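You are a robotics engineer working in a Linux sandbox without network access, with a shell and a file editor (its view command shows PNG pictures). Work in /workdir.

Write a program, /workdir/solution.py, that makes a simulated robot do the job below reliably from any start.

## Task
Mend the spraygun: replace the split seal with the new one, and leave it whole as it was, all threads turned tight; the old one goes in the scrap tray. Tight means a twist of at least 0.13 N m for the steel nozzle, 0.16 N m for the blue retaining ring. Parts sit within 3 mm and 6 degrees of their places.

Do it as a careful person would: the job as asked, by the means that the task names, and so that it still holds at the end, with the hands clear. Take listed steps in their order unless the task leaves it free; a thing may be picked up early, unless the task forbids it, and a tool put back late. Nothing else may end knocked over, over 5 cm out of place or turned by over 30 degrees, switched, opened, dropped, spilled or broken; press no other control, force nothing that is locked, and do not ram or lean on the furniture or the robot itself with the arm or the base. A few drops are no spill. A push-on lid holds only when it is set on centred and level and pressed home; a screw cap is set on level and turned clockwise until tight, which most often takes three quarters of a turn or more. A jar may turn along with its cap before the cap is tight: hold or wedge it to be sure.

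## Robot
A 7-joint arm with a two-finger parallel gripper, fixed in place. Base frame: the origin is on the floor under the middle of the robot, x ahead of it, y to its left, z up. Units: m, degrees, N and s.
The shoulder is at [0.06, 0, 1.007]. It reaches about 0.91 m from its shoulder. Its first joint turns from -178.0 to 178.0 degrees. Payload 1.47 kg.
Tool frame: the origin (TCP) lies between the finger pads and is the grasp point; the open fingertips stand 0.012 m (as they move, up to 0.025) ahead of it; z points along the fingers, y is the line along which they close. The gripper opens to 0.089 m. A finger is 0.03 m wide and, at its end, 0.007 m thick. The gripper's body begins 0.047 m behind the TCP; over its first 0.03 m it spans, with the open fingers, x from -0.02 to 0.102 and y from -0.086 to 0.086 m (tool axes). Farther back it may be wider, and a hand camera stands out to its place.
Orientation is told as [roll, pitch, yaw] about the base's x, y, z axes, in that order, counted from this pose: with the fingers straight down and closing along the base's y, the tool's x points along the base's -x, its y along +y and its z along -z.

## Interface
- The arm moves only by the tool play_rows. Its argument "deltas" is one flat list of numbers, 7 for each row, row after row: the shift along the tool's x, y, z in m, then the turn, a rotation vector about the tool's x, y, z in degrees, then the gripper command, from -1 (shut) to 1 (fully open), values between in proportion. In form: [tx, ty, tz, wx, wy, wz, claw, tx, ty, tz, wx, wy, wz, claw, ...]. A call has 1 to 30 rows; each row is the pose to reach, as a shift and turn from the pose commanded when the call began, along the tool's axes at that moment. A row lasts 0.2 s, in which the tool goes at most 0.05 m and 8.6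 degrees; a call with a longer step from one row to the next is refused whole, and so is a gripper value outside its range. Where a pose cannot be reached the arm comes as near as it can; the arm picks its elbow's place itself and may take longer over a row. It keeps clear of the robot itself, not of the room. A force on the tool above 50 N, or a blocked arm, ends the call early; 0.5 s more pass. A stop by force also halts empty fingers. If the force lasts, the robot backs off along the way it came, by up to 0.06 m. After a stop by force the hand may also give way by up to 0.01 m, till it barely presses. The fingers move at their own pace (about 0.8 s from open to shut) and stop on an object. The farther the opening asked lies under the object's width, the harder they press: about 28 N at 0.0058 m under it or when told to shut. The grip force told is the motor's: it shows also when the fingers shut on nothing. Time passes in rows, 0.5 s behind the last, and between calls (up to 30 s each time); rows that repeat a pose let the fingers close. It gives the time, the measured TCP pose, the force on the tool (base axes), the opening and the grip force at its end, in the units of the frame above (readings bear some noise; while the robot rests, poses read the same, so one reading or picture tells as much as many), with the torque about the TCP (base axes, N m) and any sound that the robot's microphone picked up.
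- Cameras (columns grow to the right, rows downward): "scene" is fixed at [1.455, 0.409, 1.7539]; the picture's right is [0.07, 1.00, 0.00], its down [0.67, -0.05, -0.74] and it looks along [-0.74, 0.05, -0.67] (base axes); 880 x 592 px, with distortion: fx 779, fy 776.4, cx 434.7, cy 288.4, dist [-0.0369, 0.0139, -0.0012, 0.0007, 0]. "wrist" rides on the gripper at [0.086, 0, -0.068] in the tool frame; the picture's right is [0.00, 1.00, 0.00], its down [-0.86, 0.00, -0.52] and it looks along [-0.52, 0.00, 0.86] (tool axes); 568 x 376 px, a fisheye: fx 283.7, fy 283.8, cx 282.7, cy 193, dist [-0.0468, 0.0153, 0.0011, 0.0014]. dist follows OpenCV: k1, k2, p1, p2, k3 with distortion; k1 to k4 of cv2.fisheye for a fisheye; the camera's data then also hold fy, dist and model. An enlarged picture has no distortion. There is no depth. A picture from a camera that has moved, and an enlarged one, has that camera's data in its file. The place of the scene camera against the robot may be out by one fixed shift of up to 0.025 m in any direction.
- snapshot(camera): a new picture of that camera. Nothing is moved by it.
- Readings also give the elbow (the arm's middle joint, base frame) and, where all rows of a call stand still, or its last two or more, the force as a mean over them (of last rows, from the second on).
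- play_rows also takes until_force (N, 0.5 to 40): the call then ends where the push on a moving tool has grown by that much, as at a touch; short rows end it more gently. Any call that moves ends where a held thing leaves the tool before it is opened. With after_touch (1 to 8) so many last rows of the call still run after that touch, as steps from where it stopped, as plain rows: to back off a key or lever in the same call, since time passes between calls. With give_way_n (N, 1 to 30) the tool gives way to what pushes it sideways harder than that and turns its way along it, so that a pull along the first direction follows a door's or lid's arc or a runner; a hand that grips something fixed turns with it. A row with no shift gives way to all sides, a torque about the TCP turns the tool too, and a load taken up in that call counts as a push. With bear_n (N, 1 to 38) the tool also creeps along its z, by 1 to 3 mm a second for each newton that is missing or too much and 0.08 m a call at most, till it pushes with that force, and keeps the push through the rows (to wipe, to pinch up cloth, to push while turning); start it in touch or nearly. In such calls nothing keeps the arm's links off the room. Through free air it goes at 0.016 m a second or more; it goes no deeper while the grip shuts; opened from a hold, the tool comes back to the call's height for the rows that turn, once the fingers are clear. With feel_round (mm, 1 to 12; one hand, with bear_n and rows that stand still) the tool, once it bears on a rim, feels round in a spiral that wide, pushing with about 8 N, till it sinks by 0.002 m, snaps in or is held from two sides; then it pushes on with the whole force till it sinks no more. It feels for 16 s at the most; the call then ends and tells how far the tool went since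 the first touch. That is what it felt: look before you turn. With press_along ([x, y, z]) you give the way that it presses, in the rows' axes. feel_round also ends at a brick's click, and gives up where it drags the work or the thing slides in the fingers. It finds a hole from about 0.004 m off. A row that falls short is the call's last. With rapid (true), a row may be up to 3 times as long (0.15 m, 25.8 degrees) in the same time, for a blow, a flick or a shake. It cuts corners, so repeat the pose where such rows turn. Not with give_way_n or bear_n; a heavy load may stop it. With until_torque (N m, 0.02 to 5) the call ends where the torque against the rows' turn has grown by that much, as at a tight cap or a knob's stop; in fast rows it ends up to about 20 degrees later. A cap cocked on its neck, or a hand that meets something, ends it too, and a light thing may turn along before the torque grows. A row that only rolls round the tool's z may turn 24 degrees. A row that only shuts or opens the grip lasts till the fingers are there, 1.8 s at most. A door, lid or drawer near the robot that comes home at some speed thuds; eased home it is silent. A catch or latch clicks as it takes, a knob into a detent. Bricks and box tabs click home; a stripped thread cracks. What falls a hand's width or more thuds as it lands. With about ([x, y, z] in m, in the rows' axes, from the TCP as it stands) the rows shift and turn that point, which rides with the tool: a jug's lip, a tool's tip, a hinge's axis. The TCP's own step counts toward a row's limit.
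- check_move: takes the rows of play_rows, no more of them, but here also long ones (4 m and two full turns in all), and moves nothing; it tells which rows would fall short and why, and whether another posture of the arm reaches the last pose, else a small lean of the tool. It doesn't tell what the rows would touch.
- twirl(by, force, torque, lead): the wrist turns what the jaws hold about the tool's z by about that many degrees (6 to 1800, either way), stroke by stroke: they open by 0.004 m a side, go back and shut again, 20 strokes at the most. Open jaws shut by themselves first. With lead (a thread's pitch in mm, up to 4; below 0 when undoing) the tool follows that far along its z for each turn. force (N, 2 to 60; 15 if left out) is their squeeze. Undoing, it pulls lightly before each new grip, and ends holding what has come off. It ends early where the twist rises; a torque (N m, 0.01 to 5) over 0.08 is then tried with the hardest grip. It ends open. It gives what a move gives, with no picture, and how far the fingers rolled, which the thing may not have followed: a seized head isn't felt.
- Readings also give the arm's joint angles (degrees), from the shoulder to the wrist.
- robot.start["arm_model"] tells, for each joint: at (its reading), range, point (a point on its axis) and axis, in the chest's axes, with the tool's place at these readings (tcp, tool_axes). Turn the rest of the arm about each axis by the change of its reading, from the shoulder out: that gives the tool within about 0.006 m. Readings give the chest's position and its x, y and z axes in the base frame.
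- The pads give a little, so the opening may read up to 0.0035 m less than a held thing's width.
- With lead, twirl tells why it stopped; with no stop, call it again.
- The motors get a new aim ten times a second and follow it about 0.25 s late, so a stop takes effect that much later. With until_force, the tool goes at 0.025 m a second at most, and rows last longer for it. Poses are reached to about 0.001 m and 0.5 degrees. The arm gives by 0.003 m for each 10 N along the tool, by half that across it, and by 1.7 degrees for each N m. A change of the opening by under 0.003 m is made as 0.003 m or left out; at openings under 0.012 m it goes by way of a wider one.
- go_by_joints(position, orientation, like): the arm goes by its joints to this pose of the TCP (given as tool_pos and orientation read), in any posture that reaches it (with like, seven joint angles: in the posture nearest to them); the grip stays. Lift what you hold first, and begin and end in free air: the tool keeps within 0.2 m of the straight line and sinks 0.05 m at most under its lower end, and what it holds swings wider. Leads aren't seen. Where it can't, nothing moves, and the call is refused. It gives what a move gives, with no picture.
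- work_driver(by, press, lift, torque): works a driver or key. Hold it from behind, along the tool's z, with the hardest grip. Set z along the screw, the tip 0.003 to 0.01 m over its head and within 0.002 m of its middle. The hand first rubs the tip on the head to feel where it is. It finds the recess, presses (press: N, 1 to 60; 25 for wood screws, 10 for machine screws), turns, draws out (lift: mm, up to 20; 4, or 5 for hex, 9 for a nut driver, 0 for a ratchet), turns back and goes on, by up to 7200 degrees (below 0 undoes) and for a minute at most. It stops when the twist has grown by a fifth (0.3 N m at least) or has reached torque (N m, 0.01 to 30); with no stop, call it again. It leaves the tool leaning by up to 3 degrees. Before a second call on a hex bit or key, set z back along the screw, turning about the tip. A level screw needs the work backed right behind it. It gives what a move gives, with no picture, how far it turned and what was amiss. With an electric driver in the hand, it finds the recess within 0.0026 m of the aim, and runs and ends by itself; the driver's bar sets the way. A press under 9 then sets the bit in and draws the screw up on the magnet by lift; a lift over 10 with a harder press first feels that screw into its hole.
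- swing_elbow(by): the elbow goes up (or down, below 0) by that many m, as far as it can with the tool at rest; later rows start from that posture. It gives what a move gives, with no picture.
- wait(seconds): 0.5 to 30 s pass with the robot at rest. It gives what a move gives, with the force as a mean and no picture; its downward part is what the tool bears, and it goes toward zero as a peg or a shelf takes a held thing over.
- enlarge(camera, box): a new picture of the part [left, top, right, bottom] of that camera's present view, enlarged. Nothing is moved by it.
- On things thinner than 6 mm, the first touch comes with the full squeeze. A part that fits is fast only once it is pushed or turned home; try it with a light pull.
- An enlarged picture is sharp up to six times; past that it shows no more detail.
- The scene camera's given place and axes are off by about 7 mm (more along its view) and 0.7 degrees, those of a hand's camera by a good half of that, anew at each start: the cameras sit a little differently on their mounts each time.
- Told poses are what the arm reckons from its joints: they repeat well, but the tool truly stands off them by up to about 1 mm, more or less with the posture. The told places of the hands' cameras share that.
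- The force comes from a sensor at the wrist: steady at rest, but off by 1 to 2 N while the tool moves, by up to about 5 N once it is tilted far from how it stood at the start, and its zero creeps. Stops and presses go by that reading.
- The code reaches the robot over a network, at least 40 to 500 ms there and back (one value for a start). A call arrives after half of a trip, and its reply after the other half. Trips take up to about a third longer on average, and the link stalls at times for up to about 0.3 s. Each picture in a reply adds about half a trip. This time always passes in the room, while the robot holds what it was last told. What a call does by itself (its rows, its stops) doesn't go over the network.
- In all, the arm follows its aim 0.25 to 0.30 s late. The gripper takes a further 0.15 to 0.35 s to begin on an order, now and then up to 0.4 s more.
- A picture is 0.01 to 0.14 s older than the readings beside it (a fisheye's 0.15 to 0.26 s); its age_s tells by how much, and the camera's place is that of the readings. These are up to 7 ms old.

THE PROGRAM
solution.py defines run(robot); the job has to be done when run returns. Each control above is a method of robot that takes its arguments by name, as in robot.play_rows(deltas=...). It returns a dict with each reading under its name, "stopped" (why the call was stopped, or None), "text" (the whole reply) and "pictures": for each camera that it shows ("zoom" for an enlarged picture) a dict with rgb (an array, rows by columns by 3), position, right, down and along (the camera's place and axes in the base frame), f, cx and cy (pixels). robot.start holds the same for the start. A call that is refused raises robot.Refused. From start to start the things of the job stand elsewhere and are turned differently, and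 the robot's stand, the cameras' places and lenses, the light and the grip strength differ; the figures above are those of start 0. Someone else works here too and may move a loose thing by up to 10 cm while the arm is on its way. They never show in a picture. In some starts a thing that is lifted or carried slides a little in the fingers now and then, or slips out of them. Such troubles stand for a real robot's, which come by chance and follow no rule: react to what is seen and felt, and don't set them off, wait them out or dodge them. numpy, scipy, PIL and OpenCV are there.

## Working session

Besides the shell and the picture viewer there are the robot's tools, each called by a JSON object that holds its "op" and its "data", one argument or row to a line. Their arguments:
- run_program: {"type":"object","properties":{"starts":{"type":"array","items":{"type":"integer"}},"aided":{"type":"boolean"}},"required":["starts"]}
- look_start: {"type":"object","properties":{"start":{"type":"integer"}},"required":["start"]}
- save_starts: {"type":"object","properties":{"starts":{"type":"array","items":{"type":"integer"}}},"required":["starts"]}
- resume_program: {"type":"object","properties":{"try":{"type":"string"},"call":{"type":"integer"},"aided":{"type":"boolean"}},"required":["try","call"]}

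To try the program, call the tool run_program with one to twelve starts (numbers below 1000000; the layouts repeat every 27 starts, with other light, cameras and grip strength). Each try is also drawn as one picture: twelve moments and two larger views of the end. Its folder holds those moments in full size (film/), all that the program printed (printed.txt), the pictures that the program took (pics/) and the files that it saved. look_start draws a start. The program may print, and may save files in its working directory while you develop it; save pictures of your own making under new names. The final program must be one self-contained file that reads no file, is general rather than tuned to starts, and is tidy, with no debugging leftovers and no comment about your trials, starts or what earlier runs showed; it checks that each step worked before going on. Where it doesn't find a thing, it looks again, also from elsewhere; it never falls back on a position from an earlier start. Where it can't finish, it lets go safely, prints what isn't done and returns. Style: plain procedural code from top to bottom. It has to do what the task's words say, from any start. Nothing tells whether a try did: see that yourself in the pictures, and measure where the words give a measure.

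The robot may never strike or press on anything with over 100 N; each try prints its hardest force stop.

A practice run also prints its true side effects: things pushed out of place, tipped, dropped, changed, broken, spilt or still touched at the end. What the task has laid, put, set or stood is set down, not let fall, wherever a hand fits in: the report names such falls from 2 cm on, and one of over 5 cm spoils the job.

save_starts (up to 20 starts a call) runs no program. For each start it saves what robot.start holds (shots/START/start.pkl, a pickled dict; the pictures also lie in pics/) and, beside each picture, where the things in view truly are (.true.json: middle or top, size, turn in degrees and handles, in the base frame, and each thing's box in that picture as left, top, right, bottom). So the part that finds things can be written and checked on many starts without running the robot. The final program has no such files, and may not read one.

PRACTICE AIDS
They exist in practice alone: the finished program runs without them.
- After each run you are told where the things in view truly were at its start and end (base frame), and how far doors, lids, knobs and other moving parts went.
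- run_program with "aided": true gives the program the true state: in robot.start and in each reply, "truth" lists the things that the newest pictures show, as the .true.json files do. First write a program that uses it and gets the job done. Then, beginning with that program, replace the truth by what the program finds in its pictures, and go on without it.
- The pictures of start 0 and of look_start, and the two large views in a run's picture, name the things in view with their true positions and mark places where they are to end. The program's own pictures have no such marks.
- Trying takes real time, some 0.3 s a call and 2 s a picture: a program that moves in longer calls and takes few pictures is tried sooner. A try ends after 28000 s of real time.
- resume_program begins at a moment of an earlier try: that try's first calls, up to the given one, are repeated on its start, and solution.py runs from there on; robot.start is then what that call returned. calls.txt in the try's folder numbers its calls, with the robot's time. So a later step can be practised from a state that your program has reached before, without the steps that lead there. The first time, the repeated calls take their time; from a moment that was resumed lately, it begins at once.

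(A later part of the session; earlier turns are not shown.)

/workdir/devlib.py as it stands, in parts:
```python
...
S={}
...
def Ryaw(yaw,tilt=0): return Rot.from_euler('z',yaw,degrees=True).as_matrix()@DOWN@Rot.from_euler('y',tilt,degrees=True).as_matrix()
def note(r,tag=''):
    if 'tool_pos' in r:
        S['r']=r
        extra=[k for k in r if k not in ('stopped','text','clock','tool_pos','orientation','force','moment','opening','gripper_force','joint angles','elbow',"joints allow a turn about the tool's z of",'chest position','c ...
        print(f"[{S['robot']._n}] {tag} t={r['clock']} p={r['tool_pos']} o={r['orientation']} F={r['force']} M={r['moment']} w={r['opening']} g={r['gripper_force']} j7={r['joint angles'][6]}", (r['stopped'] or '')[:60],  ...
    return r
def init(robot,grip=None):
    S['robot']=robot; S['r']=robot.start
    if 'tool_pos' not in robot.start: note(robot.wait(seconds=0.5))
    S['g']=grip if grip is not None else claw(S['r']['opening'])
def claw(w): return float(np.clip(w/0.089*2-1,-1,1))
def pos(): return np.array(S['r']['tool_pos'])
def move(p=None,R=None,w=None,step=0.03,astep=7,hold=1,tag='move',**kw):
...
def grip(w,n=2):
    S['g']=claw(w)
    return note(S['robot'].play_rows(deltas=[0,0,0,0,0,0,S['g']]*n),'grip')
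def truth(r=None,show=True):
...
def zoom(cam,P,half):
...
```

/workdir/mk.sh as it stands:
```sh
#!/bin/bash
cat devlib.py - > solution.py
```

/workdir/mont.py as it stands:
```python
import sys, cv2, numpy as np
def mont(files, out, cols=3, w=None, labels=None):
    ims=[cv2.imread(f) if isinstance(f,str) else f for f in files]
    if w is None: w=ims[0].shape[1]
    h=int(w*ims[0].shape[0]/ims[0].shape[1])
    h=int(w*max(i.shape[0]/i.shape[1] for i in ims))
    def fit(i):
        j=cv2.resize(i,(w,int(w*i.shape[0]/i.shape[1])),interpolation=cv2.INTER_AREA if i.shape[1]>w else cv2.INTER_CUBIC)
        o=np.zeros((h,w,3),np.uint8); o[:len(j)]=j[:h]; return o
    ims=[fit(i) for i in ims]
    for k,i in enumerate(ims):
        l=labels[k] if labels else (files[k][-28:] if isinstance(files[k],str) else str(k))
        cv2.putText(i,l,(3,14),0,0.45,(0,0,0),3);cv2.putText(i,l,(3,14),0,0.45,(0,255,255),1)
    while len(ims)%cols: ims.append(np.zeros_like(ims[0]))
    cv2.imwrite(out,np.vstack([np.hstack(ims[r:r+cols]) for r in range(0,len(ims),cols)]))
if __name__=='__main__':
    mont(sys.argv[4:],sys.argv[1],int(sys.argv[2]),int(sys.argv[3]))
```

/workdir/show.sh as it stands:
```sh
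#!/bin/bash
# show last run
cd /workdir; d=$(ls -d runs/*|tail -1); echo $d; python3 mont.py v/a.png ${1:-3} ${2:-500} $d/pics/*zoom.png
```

```bash
cd /workdir; d=$(ls -d runs/*|tail -1); head -30 $d/printed.txt | cut -c1-260; tail -5 $d/calls.txt
```

```text
[2]  t=544.7 p=[0.2267, 0.5231, 0.9224] o=[0.1, 0.4, 166.7] F=[-0.3, -1.0, -0.5] M=[0.17, -0.02, -0.01] w=0.0343 g=0.1 j7=90.8 the twist at the wrist rose to the torque asked for {'mean force': [-0.18, -0.9, -0.49], 'fingers rolled': 1069.0, 'strokes': 8}
02, -0.01]
opening: 0.0343
gripper_force: 0.1
joint angles: [54.8, 18.3, 20.0, 102.2, -7.5, 60.9, 90.8]
elbow: [0.1251, 0.124, 1.27]
chest position: [-0.0001, 0.0, 1.0069]
chest axes: [[1.0, 0.0, 0.0], [0.0, 1.0, 0.0], [0.0, 0.0, 1.0]]
fingers rolled: 1069.0
strokes: 8
stopped: the twist at the wrist rose to the torque asked for
   T new seal [0.227, 0.523, 0.879] [0.03, 0.03, 0.008] 45.0 0 [0.875, 0.883]
   T black air baffle [0.226, 0.523, 0.888] [0.034, 0.034, 0.01] -45.0 0 [0.883, 0.893]
   T brass air cap [0.368, 0.551, 0.758] [0.038, 0.038, 0.036] -45.0 0 [0.74, 0.776]
   T steel nozzle [0.226, 0.523, 0.905] [0.023, 0.023, 0.024] -59.0 0 [0.893, 0.916]
   T blue retaining ring [0.305, 0.638, 0.756] [0.049, 0.049, 0.033] 98.0 0 [0.74, 0.773]
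   T split seal [0.27, 0.345, 0.748] [0.03, 0.03, 0.008] -45.0 0 [0.744, 0.752]
[4] move t=550.0 p=[0.2263, 0.5231, 0.9226] o=[0.1, -0.2, -44.9] F=[0.3, -0.2, -0.4] M=[0.13, 0.0, 0.02] w=0.0222 g=14.9 j7=-51.7  
[5] grip t=551.4 p=[0.2263, 0.5231, 0.9226] o=[0.1, -0.2, -44.9] F=[0.0, -0.6, -0.6] M=[0.15, -0.05, 0.02] w=0.0222 g=26.4 j7=-51.7  {'mean force': [0.09, -0.36, -0.39]}
[6] turn t=553.0 p=[0.2262, 0.5232, 0.9226] o=[0.1, -0.2, -46.6] F=[0.0, -0.6, 0.2] M=[0.17, -0.01, 0.18] w=0.0222 g=26.4 j7=-50.0  {'mean force': [0.1, -0.23, 0.12]}
      -59.0
[7] turn t=554.6 p=[0.2262, 0.5232, 0.9226] o=[0.1, -0.2, -48.6] F=[-0.1, -1.3, 0.1] M=[0.19, -0.03, 0.18] w=0.0222 g=26.3 j7=-48.2  {'mean force': [-0.06, -0.73, -0.08]}
      -60.0
[8] turn t=556.2 p=[0.2263, 0.5231, 0.9225] o=[0.1, -0.1, -50.5] F=[-0.3, 0.0, -0.1] M=[0.08, 0.01, 0.21] w=0.0222 g=27.2 j7=-46.4  {'mean force': [-0.03, -0.52, -0.01]}
      -61.0
[9] turn t=557.8 p=[0.2262, 0.5233, 0.9225] o=[0.1, -0.1, -52.6] F=[-0.5, -0.4, -0.1] M=[0.19, -0.08, 0.17] w=0.0226 g=26.2 j7=-44.4  {'mean force': [-0.18, -0.09, -0.22]}
      -61.0
[10] turn t=559.4 p=[0.2262, 0.5234, 0.9225] o=[0.1, -0.1, -54.6] F=[-0.2, -1.1, 0.1] M=[0.14, -0.07, 0.17] w=0.0226 g=27.0 j7=-42.5  {'mean force': [0.07, -0.33, 0.03]}
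      -61.0
[11] turn t=561.0 p=[0.2261, 0.5234, 0.9225] o=[0.1, -0.1, -56.6] F=[0.0, 0.0, -0.2] M=[0.05, 0.05, 0.13] w=0.0226 g=27.0 j7=-40.6  {'mean force': [-0.16, -0.54, -0.02]}
189 564.1 s play_rows
190 565.8 s play_rows
191 567.4 s play_rows
192 569.0 s play_rows
193 570.5 s play_rows
```

```bash
cd /workdir; ./mk.sh <<'E'
def run(robot):
    init(robot,claw(0.045))
    G=np.array([0.226,0.523,0.883])
    R=Ryaw(-45)
    def T(n): return np.array(truth(robot.snapshot(camera='scene'),0)[n]['centre'])
    def at(P,z): return np.array([P[0],P[1],z])
    move(at(G,0.99)); move(at(G,0.99),R)
    def fetch(n,z,w,sq):
        P=T(n)
        move(at(P,0.99),R,w=w+0.02); move(at(P,0.83),R); move(at(P,z),R); grip(w-sq); move(at(P,0.99),R); move(at(G,0.99),R)
    fetch('brass air cap',0.7725,0.032,0.008)
    move(at(G,0.96),R); zoom('wrist',at(G,0.925),0.04)
    move(at(G,0.915),R,until_force=5,step=0.002); grip(0.05); move(at(G,0.96),R); truth(zoom('wrist',at(G,0.91),0.04)); move(at(G,0.99),R)
    fetch('blue retaining ring',0.7725,0.049,0.008)
    move(at(G,0.97),R); zoom('wrist',at(G,0.935),0.05)
    move(at(G,0.89),R,until_force=4,step=0.003); truth(zoom('wrist',at(G,0.9),0.05))
    r=note(robot.twirl(by=1800,force=15,lead=1.5,torque=0.25)); print(r['text'][-130:])
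    truth(zoom('scene',at(G,0.9),0.04))
    move(pos())
    grip(0.0)
    for k in range(12):
        r=note(robot.play_rows(deltas=[0,0,0,0,0,1,-1, 0,0,0,0,0,2,-1]+[0,0,0,0,0,2,-1]*3),'turn')
        print('     ',truth(r,0)['blue retaining ring']['yaw'],truth(r,0)['brass air cap']['yaw'])
E
```

```text
(no output)
```

{"op": "resume_program", "data": {
  "try": "011_start3",
  "call": 178,
  "aided": true
}}

```text
start 3: the program ran to its end; ended at 680 s after 48 calls; force stops 0; side effects: gun ring is still touched; picture: runs/012_start3/film.png
truly, at the start (base frame, m): new seal middle [0.046, 0.44, 0.744], turned 45.0 degrees; brass air cap middle [0.226, 0.523, 0.911], turned -45.0 degrees; blue retaining ring middle [0.226, 0.523, 0.883], turned -45.0 degrees; scrap tray top [0.269, 0.345, 0.744], turned -47.0 degrees; leaflet middle [0.524, 0.169, 0.873], turned -46.0 degrees; blue shorts middle [0.66, 0.37, 0.773], its own corners (two of the hem, then the upper outer ends) [[0.701, 0.4, 0.741], [0.605, 0.481, 0.742], [0.535, 0.407, 0.741], [0.589, 0.314, 0.741]], the middle of its top edge [0.589, 0.4, 0.741], 18% lying open; scrap tray middle [0.269, 0.345, 0.751], turned -47.0 degrees
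truly, at the end (base frame, m): brass air cap middle [0.226, 0.523, 0.911], turned -46.0 degrees; steel nozzle middle [0.226, 0.523, 0.905], turned -59.0 degrees; blue retaining ring middle [0.226, 0.523, 0.884], turned 30.0 degrees; split seal middle [0.27, 0.345, 0.748], turned -45.0 degrees; scrap tray top [0.269, 0.345, 0.744], turned -47.0 degrees; scrap tray middle [0.269, 0.345, 0.751], turned -47.0 degrees; folded white shorts middle [0.472, 0.766, 0.764], turned 136.0 degrees; folded white shorts middle [0.467, 0.781, 0.748], turned 134.0 degrees
=[0.2, 0.2, 95.1] F=[-0.1, -1.4, -0.1] M=[0.23, 0.0, 0.01] w=0.048 g=16.6 j7=158.9  {'mean force': [-0.02, -1.34, -0.07]}
[37] grip t=660.7 p=[0.2263, 0.5235, 0.9043] o=[0.2, 0.2, 95.1] F=[-0.1, -1.4, 0.0] M=[0.23, -0.01, 0.01] w=0.048 g=26.5 j7=158.9  {'mean force': [-0.04, -1.36, -0.04]}
[38] turn t=662.3 p=[0.2263, 0.5235, 0.9043] o=[0.2, 0.2, 92.9] F=[0.2, -0.8, -0.3] M=[0.14, 0.05, 0.03] w=0.048 g=27.1 j7=161.0  {'mean force': [0.16, -0.79, -0.39]}
      52.0 -46.0
[39] turn t=663.9 p=[0.2264, 0.5235, 0.9043] o=[0.2, 0.2, 91.0] F=[0.1, -0.5, -0.4] M=[0.11, 0.04, 0.03] w=0.048 g=26.2 j7=162.8  {'mean force': [0.13, -0.58, -0.4]}
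      50.0 -46.0
[40] turn t=665.5 p=[0.2264, 0.5236, 0.9043] o=[0.3, 0.2, 89.0] F=[-0.1, -0.5, -0.2] M=[0.1, 0.02, 0.04] w=0.048 g=26.3 j7=164.7  {'mean force': [-0.08, -0.53, -0.17]}
      48.0 -46.0
[41] turn t=667.1 p=[0.2264, 0.5236, 0.9042] o=[0.3, 0.2, 87.1] F=[0.3, -0.9, -0.1] M=[0.15, 0.05, 0.04] w=0.048 g=26.2 j7=166.4  {'mean force': [0.21, -0.82, -0.05]}
      46.0 -46.0
[42] turn t=668.7 p=[0.2264, 0.5235, 0.9042] o=[0.2, 0.2, 84.8] F=[0.5, -0.7, -0.5] M=[0.15, 0.21, 0.01] w=0.048 g=26.3 j7=168.7  {'mean force': [0.5, -0.81, -0.43]}
      44.0 -46.0
[43] turn t=670.3 p=[0.2264, 0.5235, 0.9042] o=[0.3, 0.2, 83.2] F=[0.1, -0.7, -0.3] M=[0.13, 0.02, 0.03] w=0.048 g=26.6 j7=170.2  {'mean force': [0.27, -0.73, -0.32]}
      42.0 -46.0
[44] turn t=671.9 p=[0.2264, 0.5235, 0.9042] o=[0.3, 0.1, 81.0] F=[0.4, -1.1, -0.5] M=[0.19, 0.08, 0.03] w=0.048 g=26.3 j7=172.3  {'mean force': [0.39, -1.01, -0.5]}
      40.0 -46.0
[45] turn t=673.5 p=[0.2264, 0.5235, 0.9042] o=[0.3, 0.1, 79.4] F=[-0.1, -0.9, -0.3] M=[0.17, 0.0, 0.03] w=0.048 g=26.8 j7=173.9  {'mean force': [-0.12, -0.92, -0.34]}
      38.0 -46.0
[46] turn t=675.1 p=[0.2265, 0.5235, 0.9042] o=[0.3, 0.0, 77.3] F=[0.5, -1.2, -0.3] M=[0.19, 0.04, 0.03] w=0.048 g=26.6 j7=174.6  {'mean force': [0.6, -1.19, -0.28]}
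      36.0 -46.0
[47] turn t=676.7 p=[0.2264, 0.5235, 0.9042] o=[0.2, 0.0, 75.0] F=[0.6, -0.3, -0.1] M=[0.17, 0.2, 0.02] w=0.048 g=26.5 j7=175.3  {'mean force': [0.61, -0.16, -0.15]}
      34.0 -46.0
[48] turn t=678.3 p=[0.2265, 0.5235, 0.9042] o=[0.3, 0.0, 73.3] F=[-0.6, -1.1, -0.2] M=[0.13, -0.01, 0.02] w=0.048 g=25.7 j7=174.8  {'mean force': [-0.54, -1.23, -0.25]}
      32.0 -46.0
[49] turn t=679.9 p=[0.2265, 0.5235, 0.9041] o=[0.3, 0.0, 71.0] F=[0.2, -0.4, -0.2] M=[0.19, 0.02, 0.03] w=0.048 g=26.2 j7=175.0  {'mean force': [-0.04, -0.45, -0.15]}
      30.0 -46.0
```

```bash
cd /workdir; ./show.sh 5 330; d=$(ls -d runs/*|tail -1); grep -v ' move .*[0-9]  $\|T new\|T split\|T black\|T steel' $d/printed.txt | cut -c1-170 | head -40; tail -15 $d/calls.txt | head -3
```

```text
runs/012_start3
[8] grip t=557.8 p=[0.3686, 0.5507, 0.7731] o=[-0.1, -0.2, -44.6] F=[-0.1, -0.6, 0.1] M=[0.13, -0.01, -0.01] w=0.032 g=21.7 j7=-60.4  {'mean force': [-0.14, -0.75, 0.08]}
zoom 13 wrist 844.6 (568, 568, 3)
[14] move t=566.9 p=[0.2263, 0.5236, 0.9372] o=[0.2, -0.3, -45.0] F=[-0.5, -0.9, -0.8] M=[0.15, -0.06, 0.0] w=0.032 g=21.3 j7=-53.3 stopped in row 14: the force on the to
[15] grip t=568.5 p=[0.2262, 0.5236, 0.9374] o=[0.2, -0.3, -45.0] F=[-0.5, -0.9, -0.1] M=[0.15, -0.06, 0.0] w=0.0503 g=0.1 j7=-53.3  {'mean force': [-0.47, -0.89, -0.3]}
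zoom 18 wrist 959.3 (568, 568, 3)
   T brass air cap [0.226, 0.523, 0.911] [0.038, 0.038, 0.036] -45.0 0 [0.893, 0.929]
   T blue retaining ring [0.305, 0.638, 0.756] [0.049, 0.049, 0.033] 98.0 0 [0.74, 0.773]
[24] grip t=578.3 p=[0.3053, 0.6384, 0.7727] o=[0.2, -0.3, -45.0] F=[-0.1, -0.5, -0.5] M=[0.11, 0.0, 0.01] w=0.0484 g=16.0 j7=-56.6  {'mean force': [-0.21, -0.52, -0.41]}
zoom 29 wrist 637.0 (568, 568, 3)
[30] move t=589.1 p=[0.2262, 0.523, 0.9063] o=[0.2, -0.3, -45.0] F=[-0.9, -0.3, -0.4] M=[0.11, -0.12, 0.0] w=0.0484 g=16.4 j7=-57.5 stopped in row 23: the force on the to
zoom 32 wrist 494.2 (568, 568, 3)
   T brass air cap [0.226, 0.523, 0.911] [0.038, 0.038, 0.036] -45.0 0 [0.893, 0.929]
   T blue retaining ring [0.226, 0.523, 0.892] [0.049, 0.049, 0.033] 97.0 0 [0.875, 0.908]
[33]  t=657.4 p=[0.2263, 0.5235, 0.9042] o=[0.2, 0.2, 95.0] F=[0.0, -1.4, -0.2] M=[0.23, 0.01, 0.0] w=0.0725 g=0.0 j7=158.9  {'mean force': [0.08, -1.23, -0.22], 'fingers
position: [-0.0001, 0.0, 1.0069]
chest axes: [[1.0, 0.0, 0.0], [0.0, 1.0, 0.0], [0.0, 0.0, 1.0]]
fingers rolled: 1120.0
strokes: 7
zoom 35 scene 6395.2 (587, 880, 3)
   T brass air cap [0.226, 0.523, 0.911] [0.038, 0.038, 0.036] -46.0 0 [0.893, 0.929]
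   T blue retaining ring [0.226, 0.523, 0.884] [0.049, 0.049, 0.033] 54.0 0 [0.868, 0.901]
[36] move t=659.7 p=[0.2263, 0.5235, 0.9043] o=[0.2, 0.2, 95.1] F=[-0.1, -1.4, -0.1] M=[0.23, 0.0, 0.01] w=0.048 g=16.6 j7=158.9  {'mean force': [-0.02, -1.34, -0.07]}
[37] grip t=660.7 p=[0.2263, 0.5235, 0.9043] o=[0.2, 0.2, 95.1] F=[-0.1, -1.4, 0.0] M=[0.23, -0.01, 0.01] w=0.048 g=26.5 j7=158.9  {'mean force': [-0.04, -1.36, -0.04]}
[38] turn t=662.3 p=[0.2263, 0.5235, 0.9043] o=[0.2, 0.2, 92.9] F=[0.2, -0.8, -0.3] M=[0.14, 0.05, 0.03] w=0.048 g=27.1 j7=161.0  {'mean force': [0.16, -0.79, -0.39]}
      52.0 -46.0
[39] turn t=663.9 p=[0.2264, 0.5235, 0.9043] o=[0.2, 0.2, 91.0] F=[0.1, -0.5, -0.4] M=[0.11, 0.04, 0.03] w=0.048 g=26.2 j7=162.8  {'mean force': [0.13, -0.58, -0.4]}
      50.0 -46.0
[40] turn t=665.5 p=[0.2264, 0.5236, 0.9043] o=[0.3, 0.2, 89.0] F=[-0.1, -0.5, -0.2] M=[0.1, 0.02, 0.04] w=0.048 g=26.3 j7=164.7  {'mean force': [-0.08, -0.53, -0.17]}
      48.0 -46.0
[41] turn t=667.1 p=[0.2264, 0.5236, 0.9042] o=[0.3, 0.2, 87.1] F=[0.3, -0.9, -0.1] M=[0.15, 0.05, 0.04] w=0.048 g=26.2 j7=166.4  {'mean force': [0.21, -0.82, -0.05]}
      46.0 -46.0
[42] turn t=668.7 p=[0.2264, 0.5235, 0.9042] o=[0.2, 0.2, 84.8] F=[0.5, -0.7, -0.5] M=[0.15, 0.21, 0.01] w=0.048 g=26.3 j7=168.7  {'mean force': [0.5, -0.81, -0.43]}
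      44.0 -46.0
[43] turn t=670.3 p=[0.2264, 0.5235, 0.9042] o=[0.3, 0.2, 83.2] F=[0.1, -0.7, -0.3] M=[0.13, 0.02, 0.03] w=0.048 g=26.6 j7=170.2  {'mean force': [0.27, -0.73, -0.32]}
      42.0 -46.0
[44] turn t=671.9 p=[0.2264, 0.5235, 0.9042] o=[0.3, 0.1, 81.0] F=[0.4, -1.1, -0.5] M=[0.19, 0.08, 0.03] w=0.048 g=26.3 j7=172.3  {'mean force': [0.39, -1.01, -0.5]}
      40.0 -46.0
[45] turn t=673.5 p=[0.2264, 0.5235, 0.9042] o=[0.3, 0.1, 79.4] F=[-0.1, -0.9, -0.3] M=[0.17, 0.0, 0.03] w=0.048 g=26.8 j7=173.9  {'mean force': [-0.12, -0.92, -0.34]}
      38.0 -46.0
[46] turn t=675.1 p=[0.2265, 0.5235, 0.9042] o=[0.3, 0.0, 77.3] F=[0.5, -1.2, -0.3] M=[0.19, 0.04, 0.03] w=0.048 g=26.6 j7=174.6  {'mean force': [0.6, -1.19, -0.28]}
212 657.5 s enlarge
213 659.7 s play_rows
214 660.7 s play_rows
```

View /workdir/v/a.png

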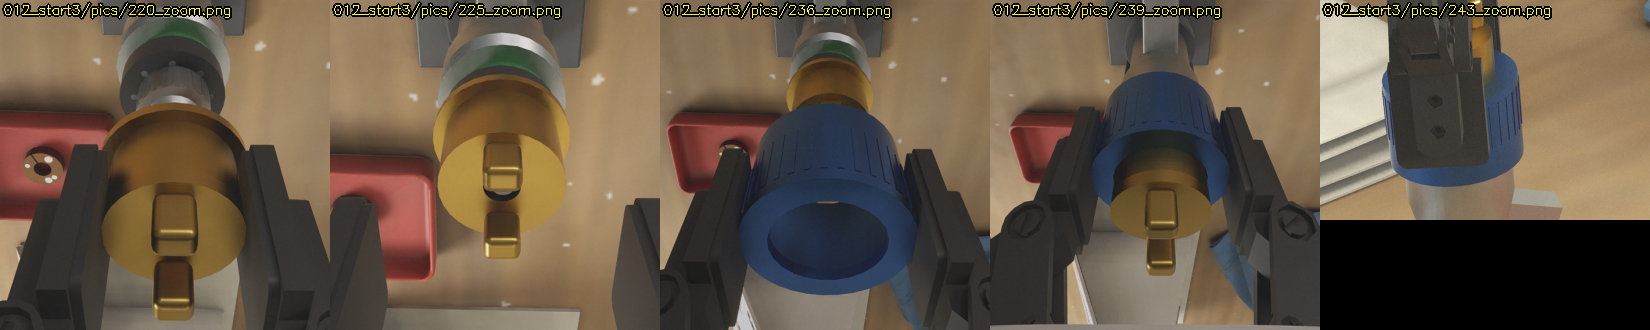

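```bash
cd /workdir; grep '^\[33\]' runs/012_start3/printed.txt;  ./mk.sh <<'E'
def run(robot):
    init(robot,claw(0.07))
    print(robot.start['text'])
    G=np.array([0.226,0.523,0.883])
    r=note(robot.twirl(by=1800,force=15,lead=1.5,torque=0.25)); print(r['text'][-130:])
    print('     ',truth(r,0)['blue retaining ring'],truth(r,0)['brass air cap']['yaw'])
    move(pos(),Ryaw(-45),w=0.07)
    grip(0.0)
    for k in range(14):
        r=note(robot.play_rows(deltas=[0,0,0,0,0,1,-1, 0,0,0,0,0,2,-1]+[0,0,0,0,0,2,-1]*3),'turn')
        print('     ',truth(r,0)['blue retaining ring']['yaw'],truth(r,0)['brass air cap']['yaw'],[k for k in r if 'sound' in k])
E
```

```text
[33]  t=657.4 p=[0.2263, 0.5235, 0.9042] o=[0.2, 0.2, 95.0] F=[0.0, -1.4, -0.2] M=[0.23, 0.01, 0.0] w=0.0725 g=0.0 j7=158.9  {'mean force': [0.08, -1.23, -0.22], 'fingers rolled': 1120.0, 'strokes': 7}
```

{"op": "resume_program", "data": {
  "try": "012_start3",
  "call": 210,
  "aided": true
}}

```text
start 3: the program ran to its end; ended at 713 s after 17 calls; force stops 0; side effects: gun ring is still touched; picture: runs/013_start3/film.png
truly, at the start (base frame, m): new seal middle [0.046, 0.44, 0.744], turned 45.0 degrees; brass air cap middle [0.226, 0.523, 0.911], turned -45.0 degrees; blue retaining ring middle [0.226, 0.523, 0.883], turned -45.0 degrees; scrap tray top [0.269, 0.345, 0.744], turned -47.0 degrees; leaflet middle [0.524, 0.169, 0.873], turned -46.0 degrees; blue shorts middle [0.66, 0.37, 0.773], its own corners (two of the hem, then the upper outer ends) [[0.701, 0.4, 0.741], [0.605, 0.481, 0.742], [0.535, 0.407, 0.741], [0.589, 0.314, 0.741]], the middle of its top edge [0.589, 0.4, 0.741], 18% lying open; scrap tray middle [0.269, 0.345, 0.751], turned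 -47.0 degrees
truly, at the end (base frame, m): brass air cap middle [0.226, 0.523, 0.911], turned -46.0 degrees; steel nozzle middle [0.226, 0.523, 0.905], turned -59.0 degrees; blue retaining ring middle [0.226, 0.523, 0.883], turned -123.0 degrees; split seal middle [0.27, 0.345, 0.748], turned -45.0 degrees; scrap tray top [0.269, 0.345, 0.744], turned -47.0 degrees; scrap tray middle [0.269, 0.345, 0.751], turned -47.0 degrees; folded white shorts middle [0.472, 0.766, 0.764], turned 136.0 degrees; folded white shorts middle [0.467, 0.781, 0.748], turned 134.0 degrees
]
[6] turn t=694.1 p=[0.2263, 0.5231, 0.9038] o=[0.1, -0.2, -47.9] F=[-0.5, -0.4, -0.2] M=[0.15, -0.05, 0.52] w=0.0472 g=25.0 j7=-48.6  {'mean force': [-0.26, -0.52, -0.2]}
      -123.0 -46.0 []
[7] turn t=695.7 p=[0.2264, 0.523, 0.9038] o=[0.1, -0.3, -49.5] F=[-0.6, -0.8, 0.0] M=[0.14, -0.07, 0.87] w=0.0476 g=26.0 j7=-47.1  {'mean force': [-0.45, -1.01, -0.02]}
      -123.0 -46.0 []
[8] turn t=697.3 p=[0.2262, 0.5233, 0.9037] o=[0.1, 0.1, -51.7] F=[-2.8, -1.5, 0.1] M=[0.19, -0.03, 0.8] w=0.048 g=27.0 j7=-45.1  {'mean force': [-2.2, -1.26, 0.22]}
      -123.0 -46.0 []
[9] turn t=698.9 p=[0.2267, 0.5226, 0.9036] o=[0.0, 0.1, -53.9] F=[-0.6, -2.1, -0.1] M=[0.11, 0.01, 0.69] w=0.0484 g=27.1 j7=-43.2  {'mean force': [-1.32, -2.07, 0.04]}
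      -123.0 -46.0 []
[10] turn t=700.5 p=[0.2265, 0.5228, 0.9036] o=[0.0, 0.0, -55.6] F=[-0.3, -0.4, -0.2] M=[0.12, -0.06, 0.68] w=0.0484 g=27.0 j7=-41.5  {'mean force': [-0.28, -0.58, -0.22]}
      -123.0 -46.0 []
[11] turn t=702.1 p=[0.2264, 0.523, 0.9035] o=[0.0, 0.0, -57.9] F=[-0.3, -1.0, -0.2] M=[0.16, -0.08, 0.64] w=0.0488 g=27.2 j7=-39.4  {'mean force': [-0.47, -0.85, -0.16]}
      -123.0 -46.0 []
[12] turn t=703.7 p=[0.2266, 0.5227, 0.9035] o=[0.0, 0.0, -59.9] F=[-2.1, -3.2, 0.0] M=[0.19, -0.04, 0.62] w=0.0488 g=27.3 j7=-37.5  {'mean force': [-1.94, -2.96, 0.11]}
      -123.0 -46.0 []
[13] turn t=705.3 p=[0.2266, 0.5227, 0.9035] o=[0.0, 0.0, -62.2] F=[-0.4, -0.9, -0.4] M=[0.13, -0.02, 0.57] w=0.0488 g=27.0 j7=-35.3  {'mean force': [-0.62, -1.08, -0.4]}
      -123.0 -46.0 []
[14] turn t=706.9 p=[0.2265, 0.5229, 0.9035] o=[0.0, 0.0, -64.0] F=[0.2, -0.6, -0.3] M=[0.14, 0.0, 0.53] w=0.0488 g=27.1 j7=-33.6  {'mean force': [0.12, -0.67, -0.25]}
      -123.0 -46.0 []
[15] turn t=708.5 p=[0.2264, 0.523, 0.9034] o=[0.0, 0.0, -66.1] F=[-0.1, -0.4, -0.4] M=[0.1, -0.04, 0.47] w=0.0488 g=26.7 j7=-31.6  {'mean force': [-0.08, -0.37, -0.57]}
      -123.0 -46.0 []
[16] turn t=710.1 p=[0.2265, 0.5228, 0.9034] o=[-0.1, 0.0, -68.2] F=[-2.7, -2.4, 0.1] M=[0.15, -0.08, 0.42] w=0.0488 g=27.2 j7=-29.6  {'mean force': [-2.54, -2.36, 0.09]}
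      -123.0 -46.0 []
[17] turn t=711.7 p=[0.2266, 0.5226, 0.9034] o=[-0.1, 0.0, -70.2] F=[-0.3, -1.7, -0.1] M=[0.19, 0.02, 0.37] w=0.0484 g=27.4 j7=-27.8  {'mean force': [-0.49, -1.65, -0.12]}
      -123.0 -46.0 []
[18] turn t=713.3 p=[0.2265, 0.5227, 0.9034] o=[-0.1, 0.0, -72.3] F=[-0.3, -0.5, -0.1] M=[0.1, -0.01, 0.31] w=0.0484 g=26.9 j7=-25.8  {'mean force': [-0.2, -0.66, -0.22]}
      -123.0 -46.0 []
```

```bash
cd /workdir; d=$(ls -d runs/*|tail -1); head -28 $d/printed.txt | cut -c1-300 | grep -v chest; grep -A1 'turn t' $d/printed.txt | awk '/turn/{print $(NF-8), $0}' | sed 's/.*o=\(.*\) F=.*M=\(.*\) w=.*/\1 \2/' | paste -sd' '
```

```text
clock: 657.4
tool_pos: [0.2263, 0.5234, 0.9042]
orientation: [0.2, 0.2, 95.0]
force: [0.0, -1.4, -0.2]
mean force: [0.08, -1.23, -0.22]
moment: [0.23, 0.01, 0.0]
opening: 0.0725
gripper_force: 0.1
joint angles: [66.6, 18.7, 6.5, 103.6, -2.3, 58.1, 158.9]
elbow: [0.1109, 0.1341, 1.2679]
fingers rolled: 1120.0
strokes: 7
[2]  t=683.4 p=[0.2266, 0.523, 0.9036] o=[0.3, -0.3, 160.9] F=[0.1, -1.0, 0.0] M=[0.16, 0.01, 0.0] w=0.0722 g=0.0 j7=95.4 the twist at the wrist rose to the torque asked for {'mean force': [-0.09, -0.94, -0.08], 'fingers rolled': 132.0, 'strokes': 3}
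], [0.0, 1.0, 0.0], [0.0, 0.0, 1.0]]
fingers rolled: 132.0
strokes: 3
stopped: the twist at the wrist rose to the torque asked for
      {'name': 'blue retaining ring', 'centre': [0.226, 0.523, 0.883], 'size': [0.049, 0.049, 0.033], 'yaw': -123.0, 'tilt': 0, 'foot_top_z': [0.867, 0.9]} -46.0
[3] move t=688.8 p=[0.227, 0.5229, 0.9036] o=[0.2, -0.2, -44.9] F=[-0.5, -0.8, -0.3] M=[0.14, -0.07, 0.0] w=0.0686 g=0.1 j7=-51.5  
[4] grip t=691.0 p=[0.2266, 0.5228, 0.9037] o=[0.1, -0.2, -44.9] F=[-0.3, -0.7, -0.1] M=[0.13, -0.03, 0.0] w=0.048 g=26.3 j7=-51.4  {'mean force': [-0.35, -0.8, -0.15]}
[5] turn t=692.5 p=[0.2266, 0.5228, 0.9038] o=[0.1, -0.2, -46.5] F=[-0.1, -0.6, 0.0] M=[0.08, -0.03, 0.18] w=0.0476 g=25.8 j7=-50.0  {'mean force': [-0.22, -0.53, -0.05]}
      -123.0 -46.0 []
[6] turn t=694.1 p=[0.2263, 0.5231, 0.9038] o=[0.1, -0.2, -47.9] F=[-0.5, -0.4, -0.2] M=[0.15, -0.05, 0.52] w=0.0472 g=25.0 j7=-48.6  {'mean force': [-0.26, -0.52, -0.2]}
      -123.0 -46.0 []
[7] turn t=695.7 p=[0.2264, 0.523, 0.9038] o=[0.1, -0.3, -49.5] F=[-0.6, -0.8, 0.0] M=[0.14, -0.07, 0.87] w=0.0476 g=26.0 j7=-47.1  {'mean force': [-0.45, -1.01, -0.02]}
      -123.0 -46.0 []
[0.1, -0.2, -46.5] [0.08, -0.03, 0.18] [0.1, -0.2, -47.9] [0.15, -0.05, 0.52] [0.1, -0.3, -49.5] [0.14, -0.07, 0.87] [0.1, 0.1, -51.7] [0.19, -0.03, 0.8] [0.0, 0.1, -53.9] [0.11, 0.01, 0.69] [0.0, 0.0, -55.6] [0.12, -0.06, 0.68] [0.0, 0.0, -57.9] [0.16, -0.08, 0.64] [0.0, 0.0, -59.9] [0.19, -0.04, 0.62] [0.0, 0.0, -62.2] [0.13, -0.02, 0.57] [0.0, 0.0, -64.0] [0.14, 0.0, 0.53] [0.0, 0.0, -66.1] [0.1, -0.04, 0.47] [-0.1, 0.0, -68.2] [0.15, -0.08, 0.42] [-0.1, 0.0, -70.2] [0.19, 0.02, 0.37] [-0.1, 0.0, -72.3] [0.1, -0.01, 0.31]
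```

```bash
cd /workdir; ./mk.sh <<'E'
def run(robot):
    init(robot,claw(0.07))
    import io,contextlib
    out=[]
    with contextlib.redirect_stdout(io.StringIO()):
      move(pos(),Ryaw(175),w=0.07);move(pos(),Ryaw(-80),w=0.07);move(pos(),Ryaw(10),w=0.07)
      grip(0.0)
      for k in range(44):
        a=10 if k<8 else 4
        r=note(robot.play_rows(deltas=[0,0,0,0,0,a/2,-1, 0,0,0,0,0,a,-1]+[0,0,0,0,0,a,-1]*2),'turn')
        out.append((r['orientation'][2],r['moment'][2],truth(r,0)['blue retaining ring']['yaw'],truth(r,0)['brass air cap']['yaw'],*[(k,r[k]) for k in r if 'sound' in k or 'hear' in k]))
    print(out)
E
```

```text
(no output)
```

{"op": "resume_program", "data": {
  "try": "012_start3",
  "call": 210,
  "aided": true
}}

```text
start 3: the program ran to its end; ended at 735 s after 48 calls; force stops 0; side effects: gun ring is still touched; picture: runs/014_start3/film.png
truly, at the start (base frame, m): new seal middle [0.046, 0.44, 0.744], turned 45.0 degrees; brass air cap middle [0.226, 0.523, 0.911], turned -45.0 degrees; blue retaining ring middle [0.226, 0.523, 0.883], turned -45.0 degrees; scrap tray top [0.269, 0.345, 0.744], turned -47.0 degrees; leaflet middle [0.524, 0.169, 0.873], turned -46.0 degrees; blue shorts middle [0.66, 0.37, 0.773], its own corners (two of the hem, then the upper outer ends) [[0.701, 0.4, 0.741], [0.605, 0.481, 0.742], [0.535, 0.407, 0.741], [0.589, 0.314, 0.741]], the middle of its top edge [0.589, 0.4, 0.741], 18% lying open; scrap tray middle [0.269, 0.345, 0.751], turned -47.0 degrees
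truly, at the end (base frame, m): brass air cap middle [0.226, 0.523, 0.911], turned -46.0 degrees; blue retaining ring middle [0.226, 0.523, 0.883], turned -123.0 degrees; split seal middle [0.27, 0.345, 0.748], turned -45.0 degrees; scrap tray top [0.269, 0.345, 0.744], turned -47.0 degrees; scrap tray middle [0.269, 0.345, 0.751], turned -47.0 degrees; folded white shorts middle [0.472, 0.766, 0.764], turned 136.0 degrees; folded white shorts middle [0.467, 0.781, 0.748], turned 134.0 degrees
[(-0.1, 0.02, 44.0, -46.0), (-10.3, -0.02, 34.0, -46.0), (-20.0, -0.01, 24.0, -46.0), (-30.1, 0.02, 14.0, -46.0), (-39.9, 0.01, 5.0, -46.0), (-50.0, -0.01, -5.0, -46.0), (-60.1, -0.03, -16.0, -46.0), (-70.2, -0.01, -26.0, -46.0), (-73.9, 0.02, -29.0, -46.0), (-77.8, 0.03, -33.0, -46.0), (-81.9, 0.03, -37.0, -46.0), (-85.8, 0.03, -41.0, -46.0), (-89.8, 0.04, -45.0, -46.0), (-94.2, 0.03, -50.0, -46.0), (-98.3, 0.02, -54.0, -46.0), (-102.3, 0.03, -58.0, -46.0), (-106.2, 0.05, -62.0, -46.0), (-110.1, 0.0, -65.0, -46.0), (-114.1, -0.03, -69.0, -46.0), (-118.0, 0.0, -73.0, -46.0), (-122.0, 0.02, -77.0, -46.0), (-126.1, 0.03, -81.0, -46.0), (-129.9, 0.02, -85.0, -46.0), (-133.9, 0.03, -89.0, -46.0), (-137.9, 0.03, -93.0, -46.0), (-141.8, 0.08, -97.0, -46.0), (-146.0, 0.12, -101.0, -46.0), (-149.5, 0.16, -105.0, -46.0), (-153.9, 0.18, -109.0, -46.0), (-157.7, 0.25, -113.0, -46.0), (-161.9, 0.31, -117.0, -46.0), (-165.5, 0.3, -121.0, -46.0), (-168.7, 0.76, -123.0, -46.0), (-172.7, 0.68, -123.0, -46.0), (-176.7, 0.57, -123.0, -46.0), (178.7, 0.53, -123.0, -46.0), (174.7, 0.41, -123.0, -46.0), (170.2, 0.29, -123.0, -46.0), (166.2, 0.16, -123.0, -46.0), (162.5, 0.42, -123.0, -46.0), (159.5, 0.79, -123.0, -46.0), (155.0, 0.59, -123.0, -46.0), (151.0, 0.58, -123.0, -46.0), (146.9, 0.49, -123.0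, -46.0)]
```

```bash
cd /workdir
./mk.sh <<'E'
def run(robot):
    init(robot)
    import io,contextlib
    T=truth(show=False); G=np.array(T['blue retaining ring']['centre'])
    az=np.degrees(np.arctan2(G[1],G[0]-0.06))
    u=np.array([np.cos(np.radians(az)),np.sin(np.radians(az)),0])
    w=lambda a:(a+180)%360-180
    r=note(robot.go_by_joints(position=[float(x) for x in np.array([0.06,0,1.15])+0.45*u],orientation=[0,0,float(w(az-180))],like=[float(az),0,0,90,0,90,0])); print(r['joint angles'])
    move(np.array([0.06,0,1.09])+min(0.62,np.hypot(G[0]-0.06,G[1]))*u)
    at=lambda z:[G[0],G[1],z]
    move(at(1.01))
    for j in [-135,-45,45,135]:
        move(at(1.01),Ryaw(az-180-j),astep=20 if 0 else 8)
        zoom('wrist',at(0.9),0.04)
    for j in [135,15,-105]:
        move(at(0.96),Ryaw(az-180-j),astep=8)
        zoom('wrist',at(0.9),0.04)
    print(S['r']['joint angles'])
    zoom('scene',at(0.83),0.13)
    R=Ryaw(az-180)
    move(at(0.98),R)
    for k in range(3):
        move(np.array(at(0.98))+[0.02*k-0.03,0.02,0],R)
        e=[]
        for j in range(4):
            with contextlib.redirect_stdout(io.StringIO()): move(at(0.96),R,hold=1)
            e.append(((pos()-at(0.96))*1000).round(1).tolist())
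        print('ERR',e)
E
```

```text
(no output)
```

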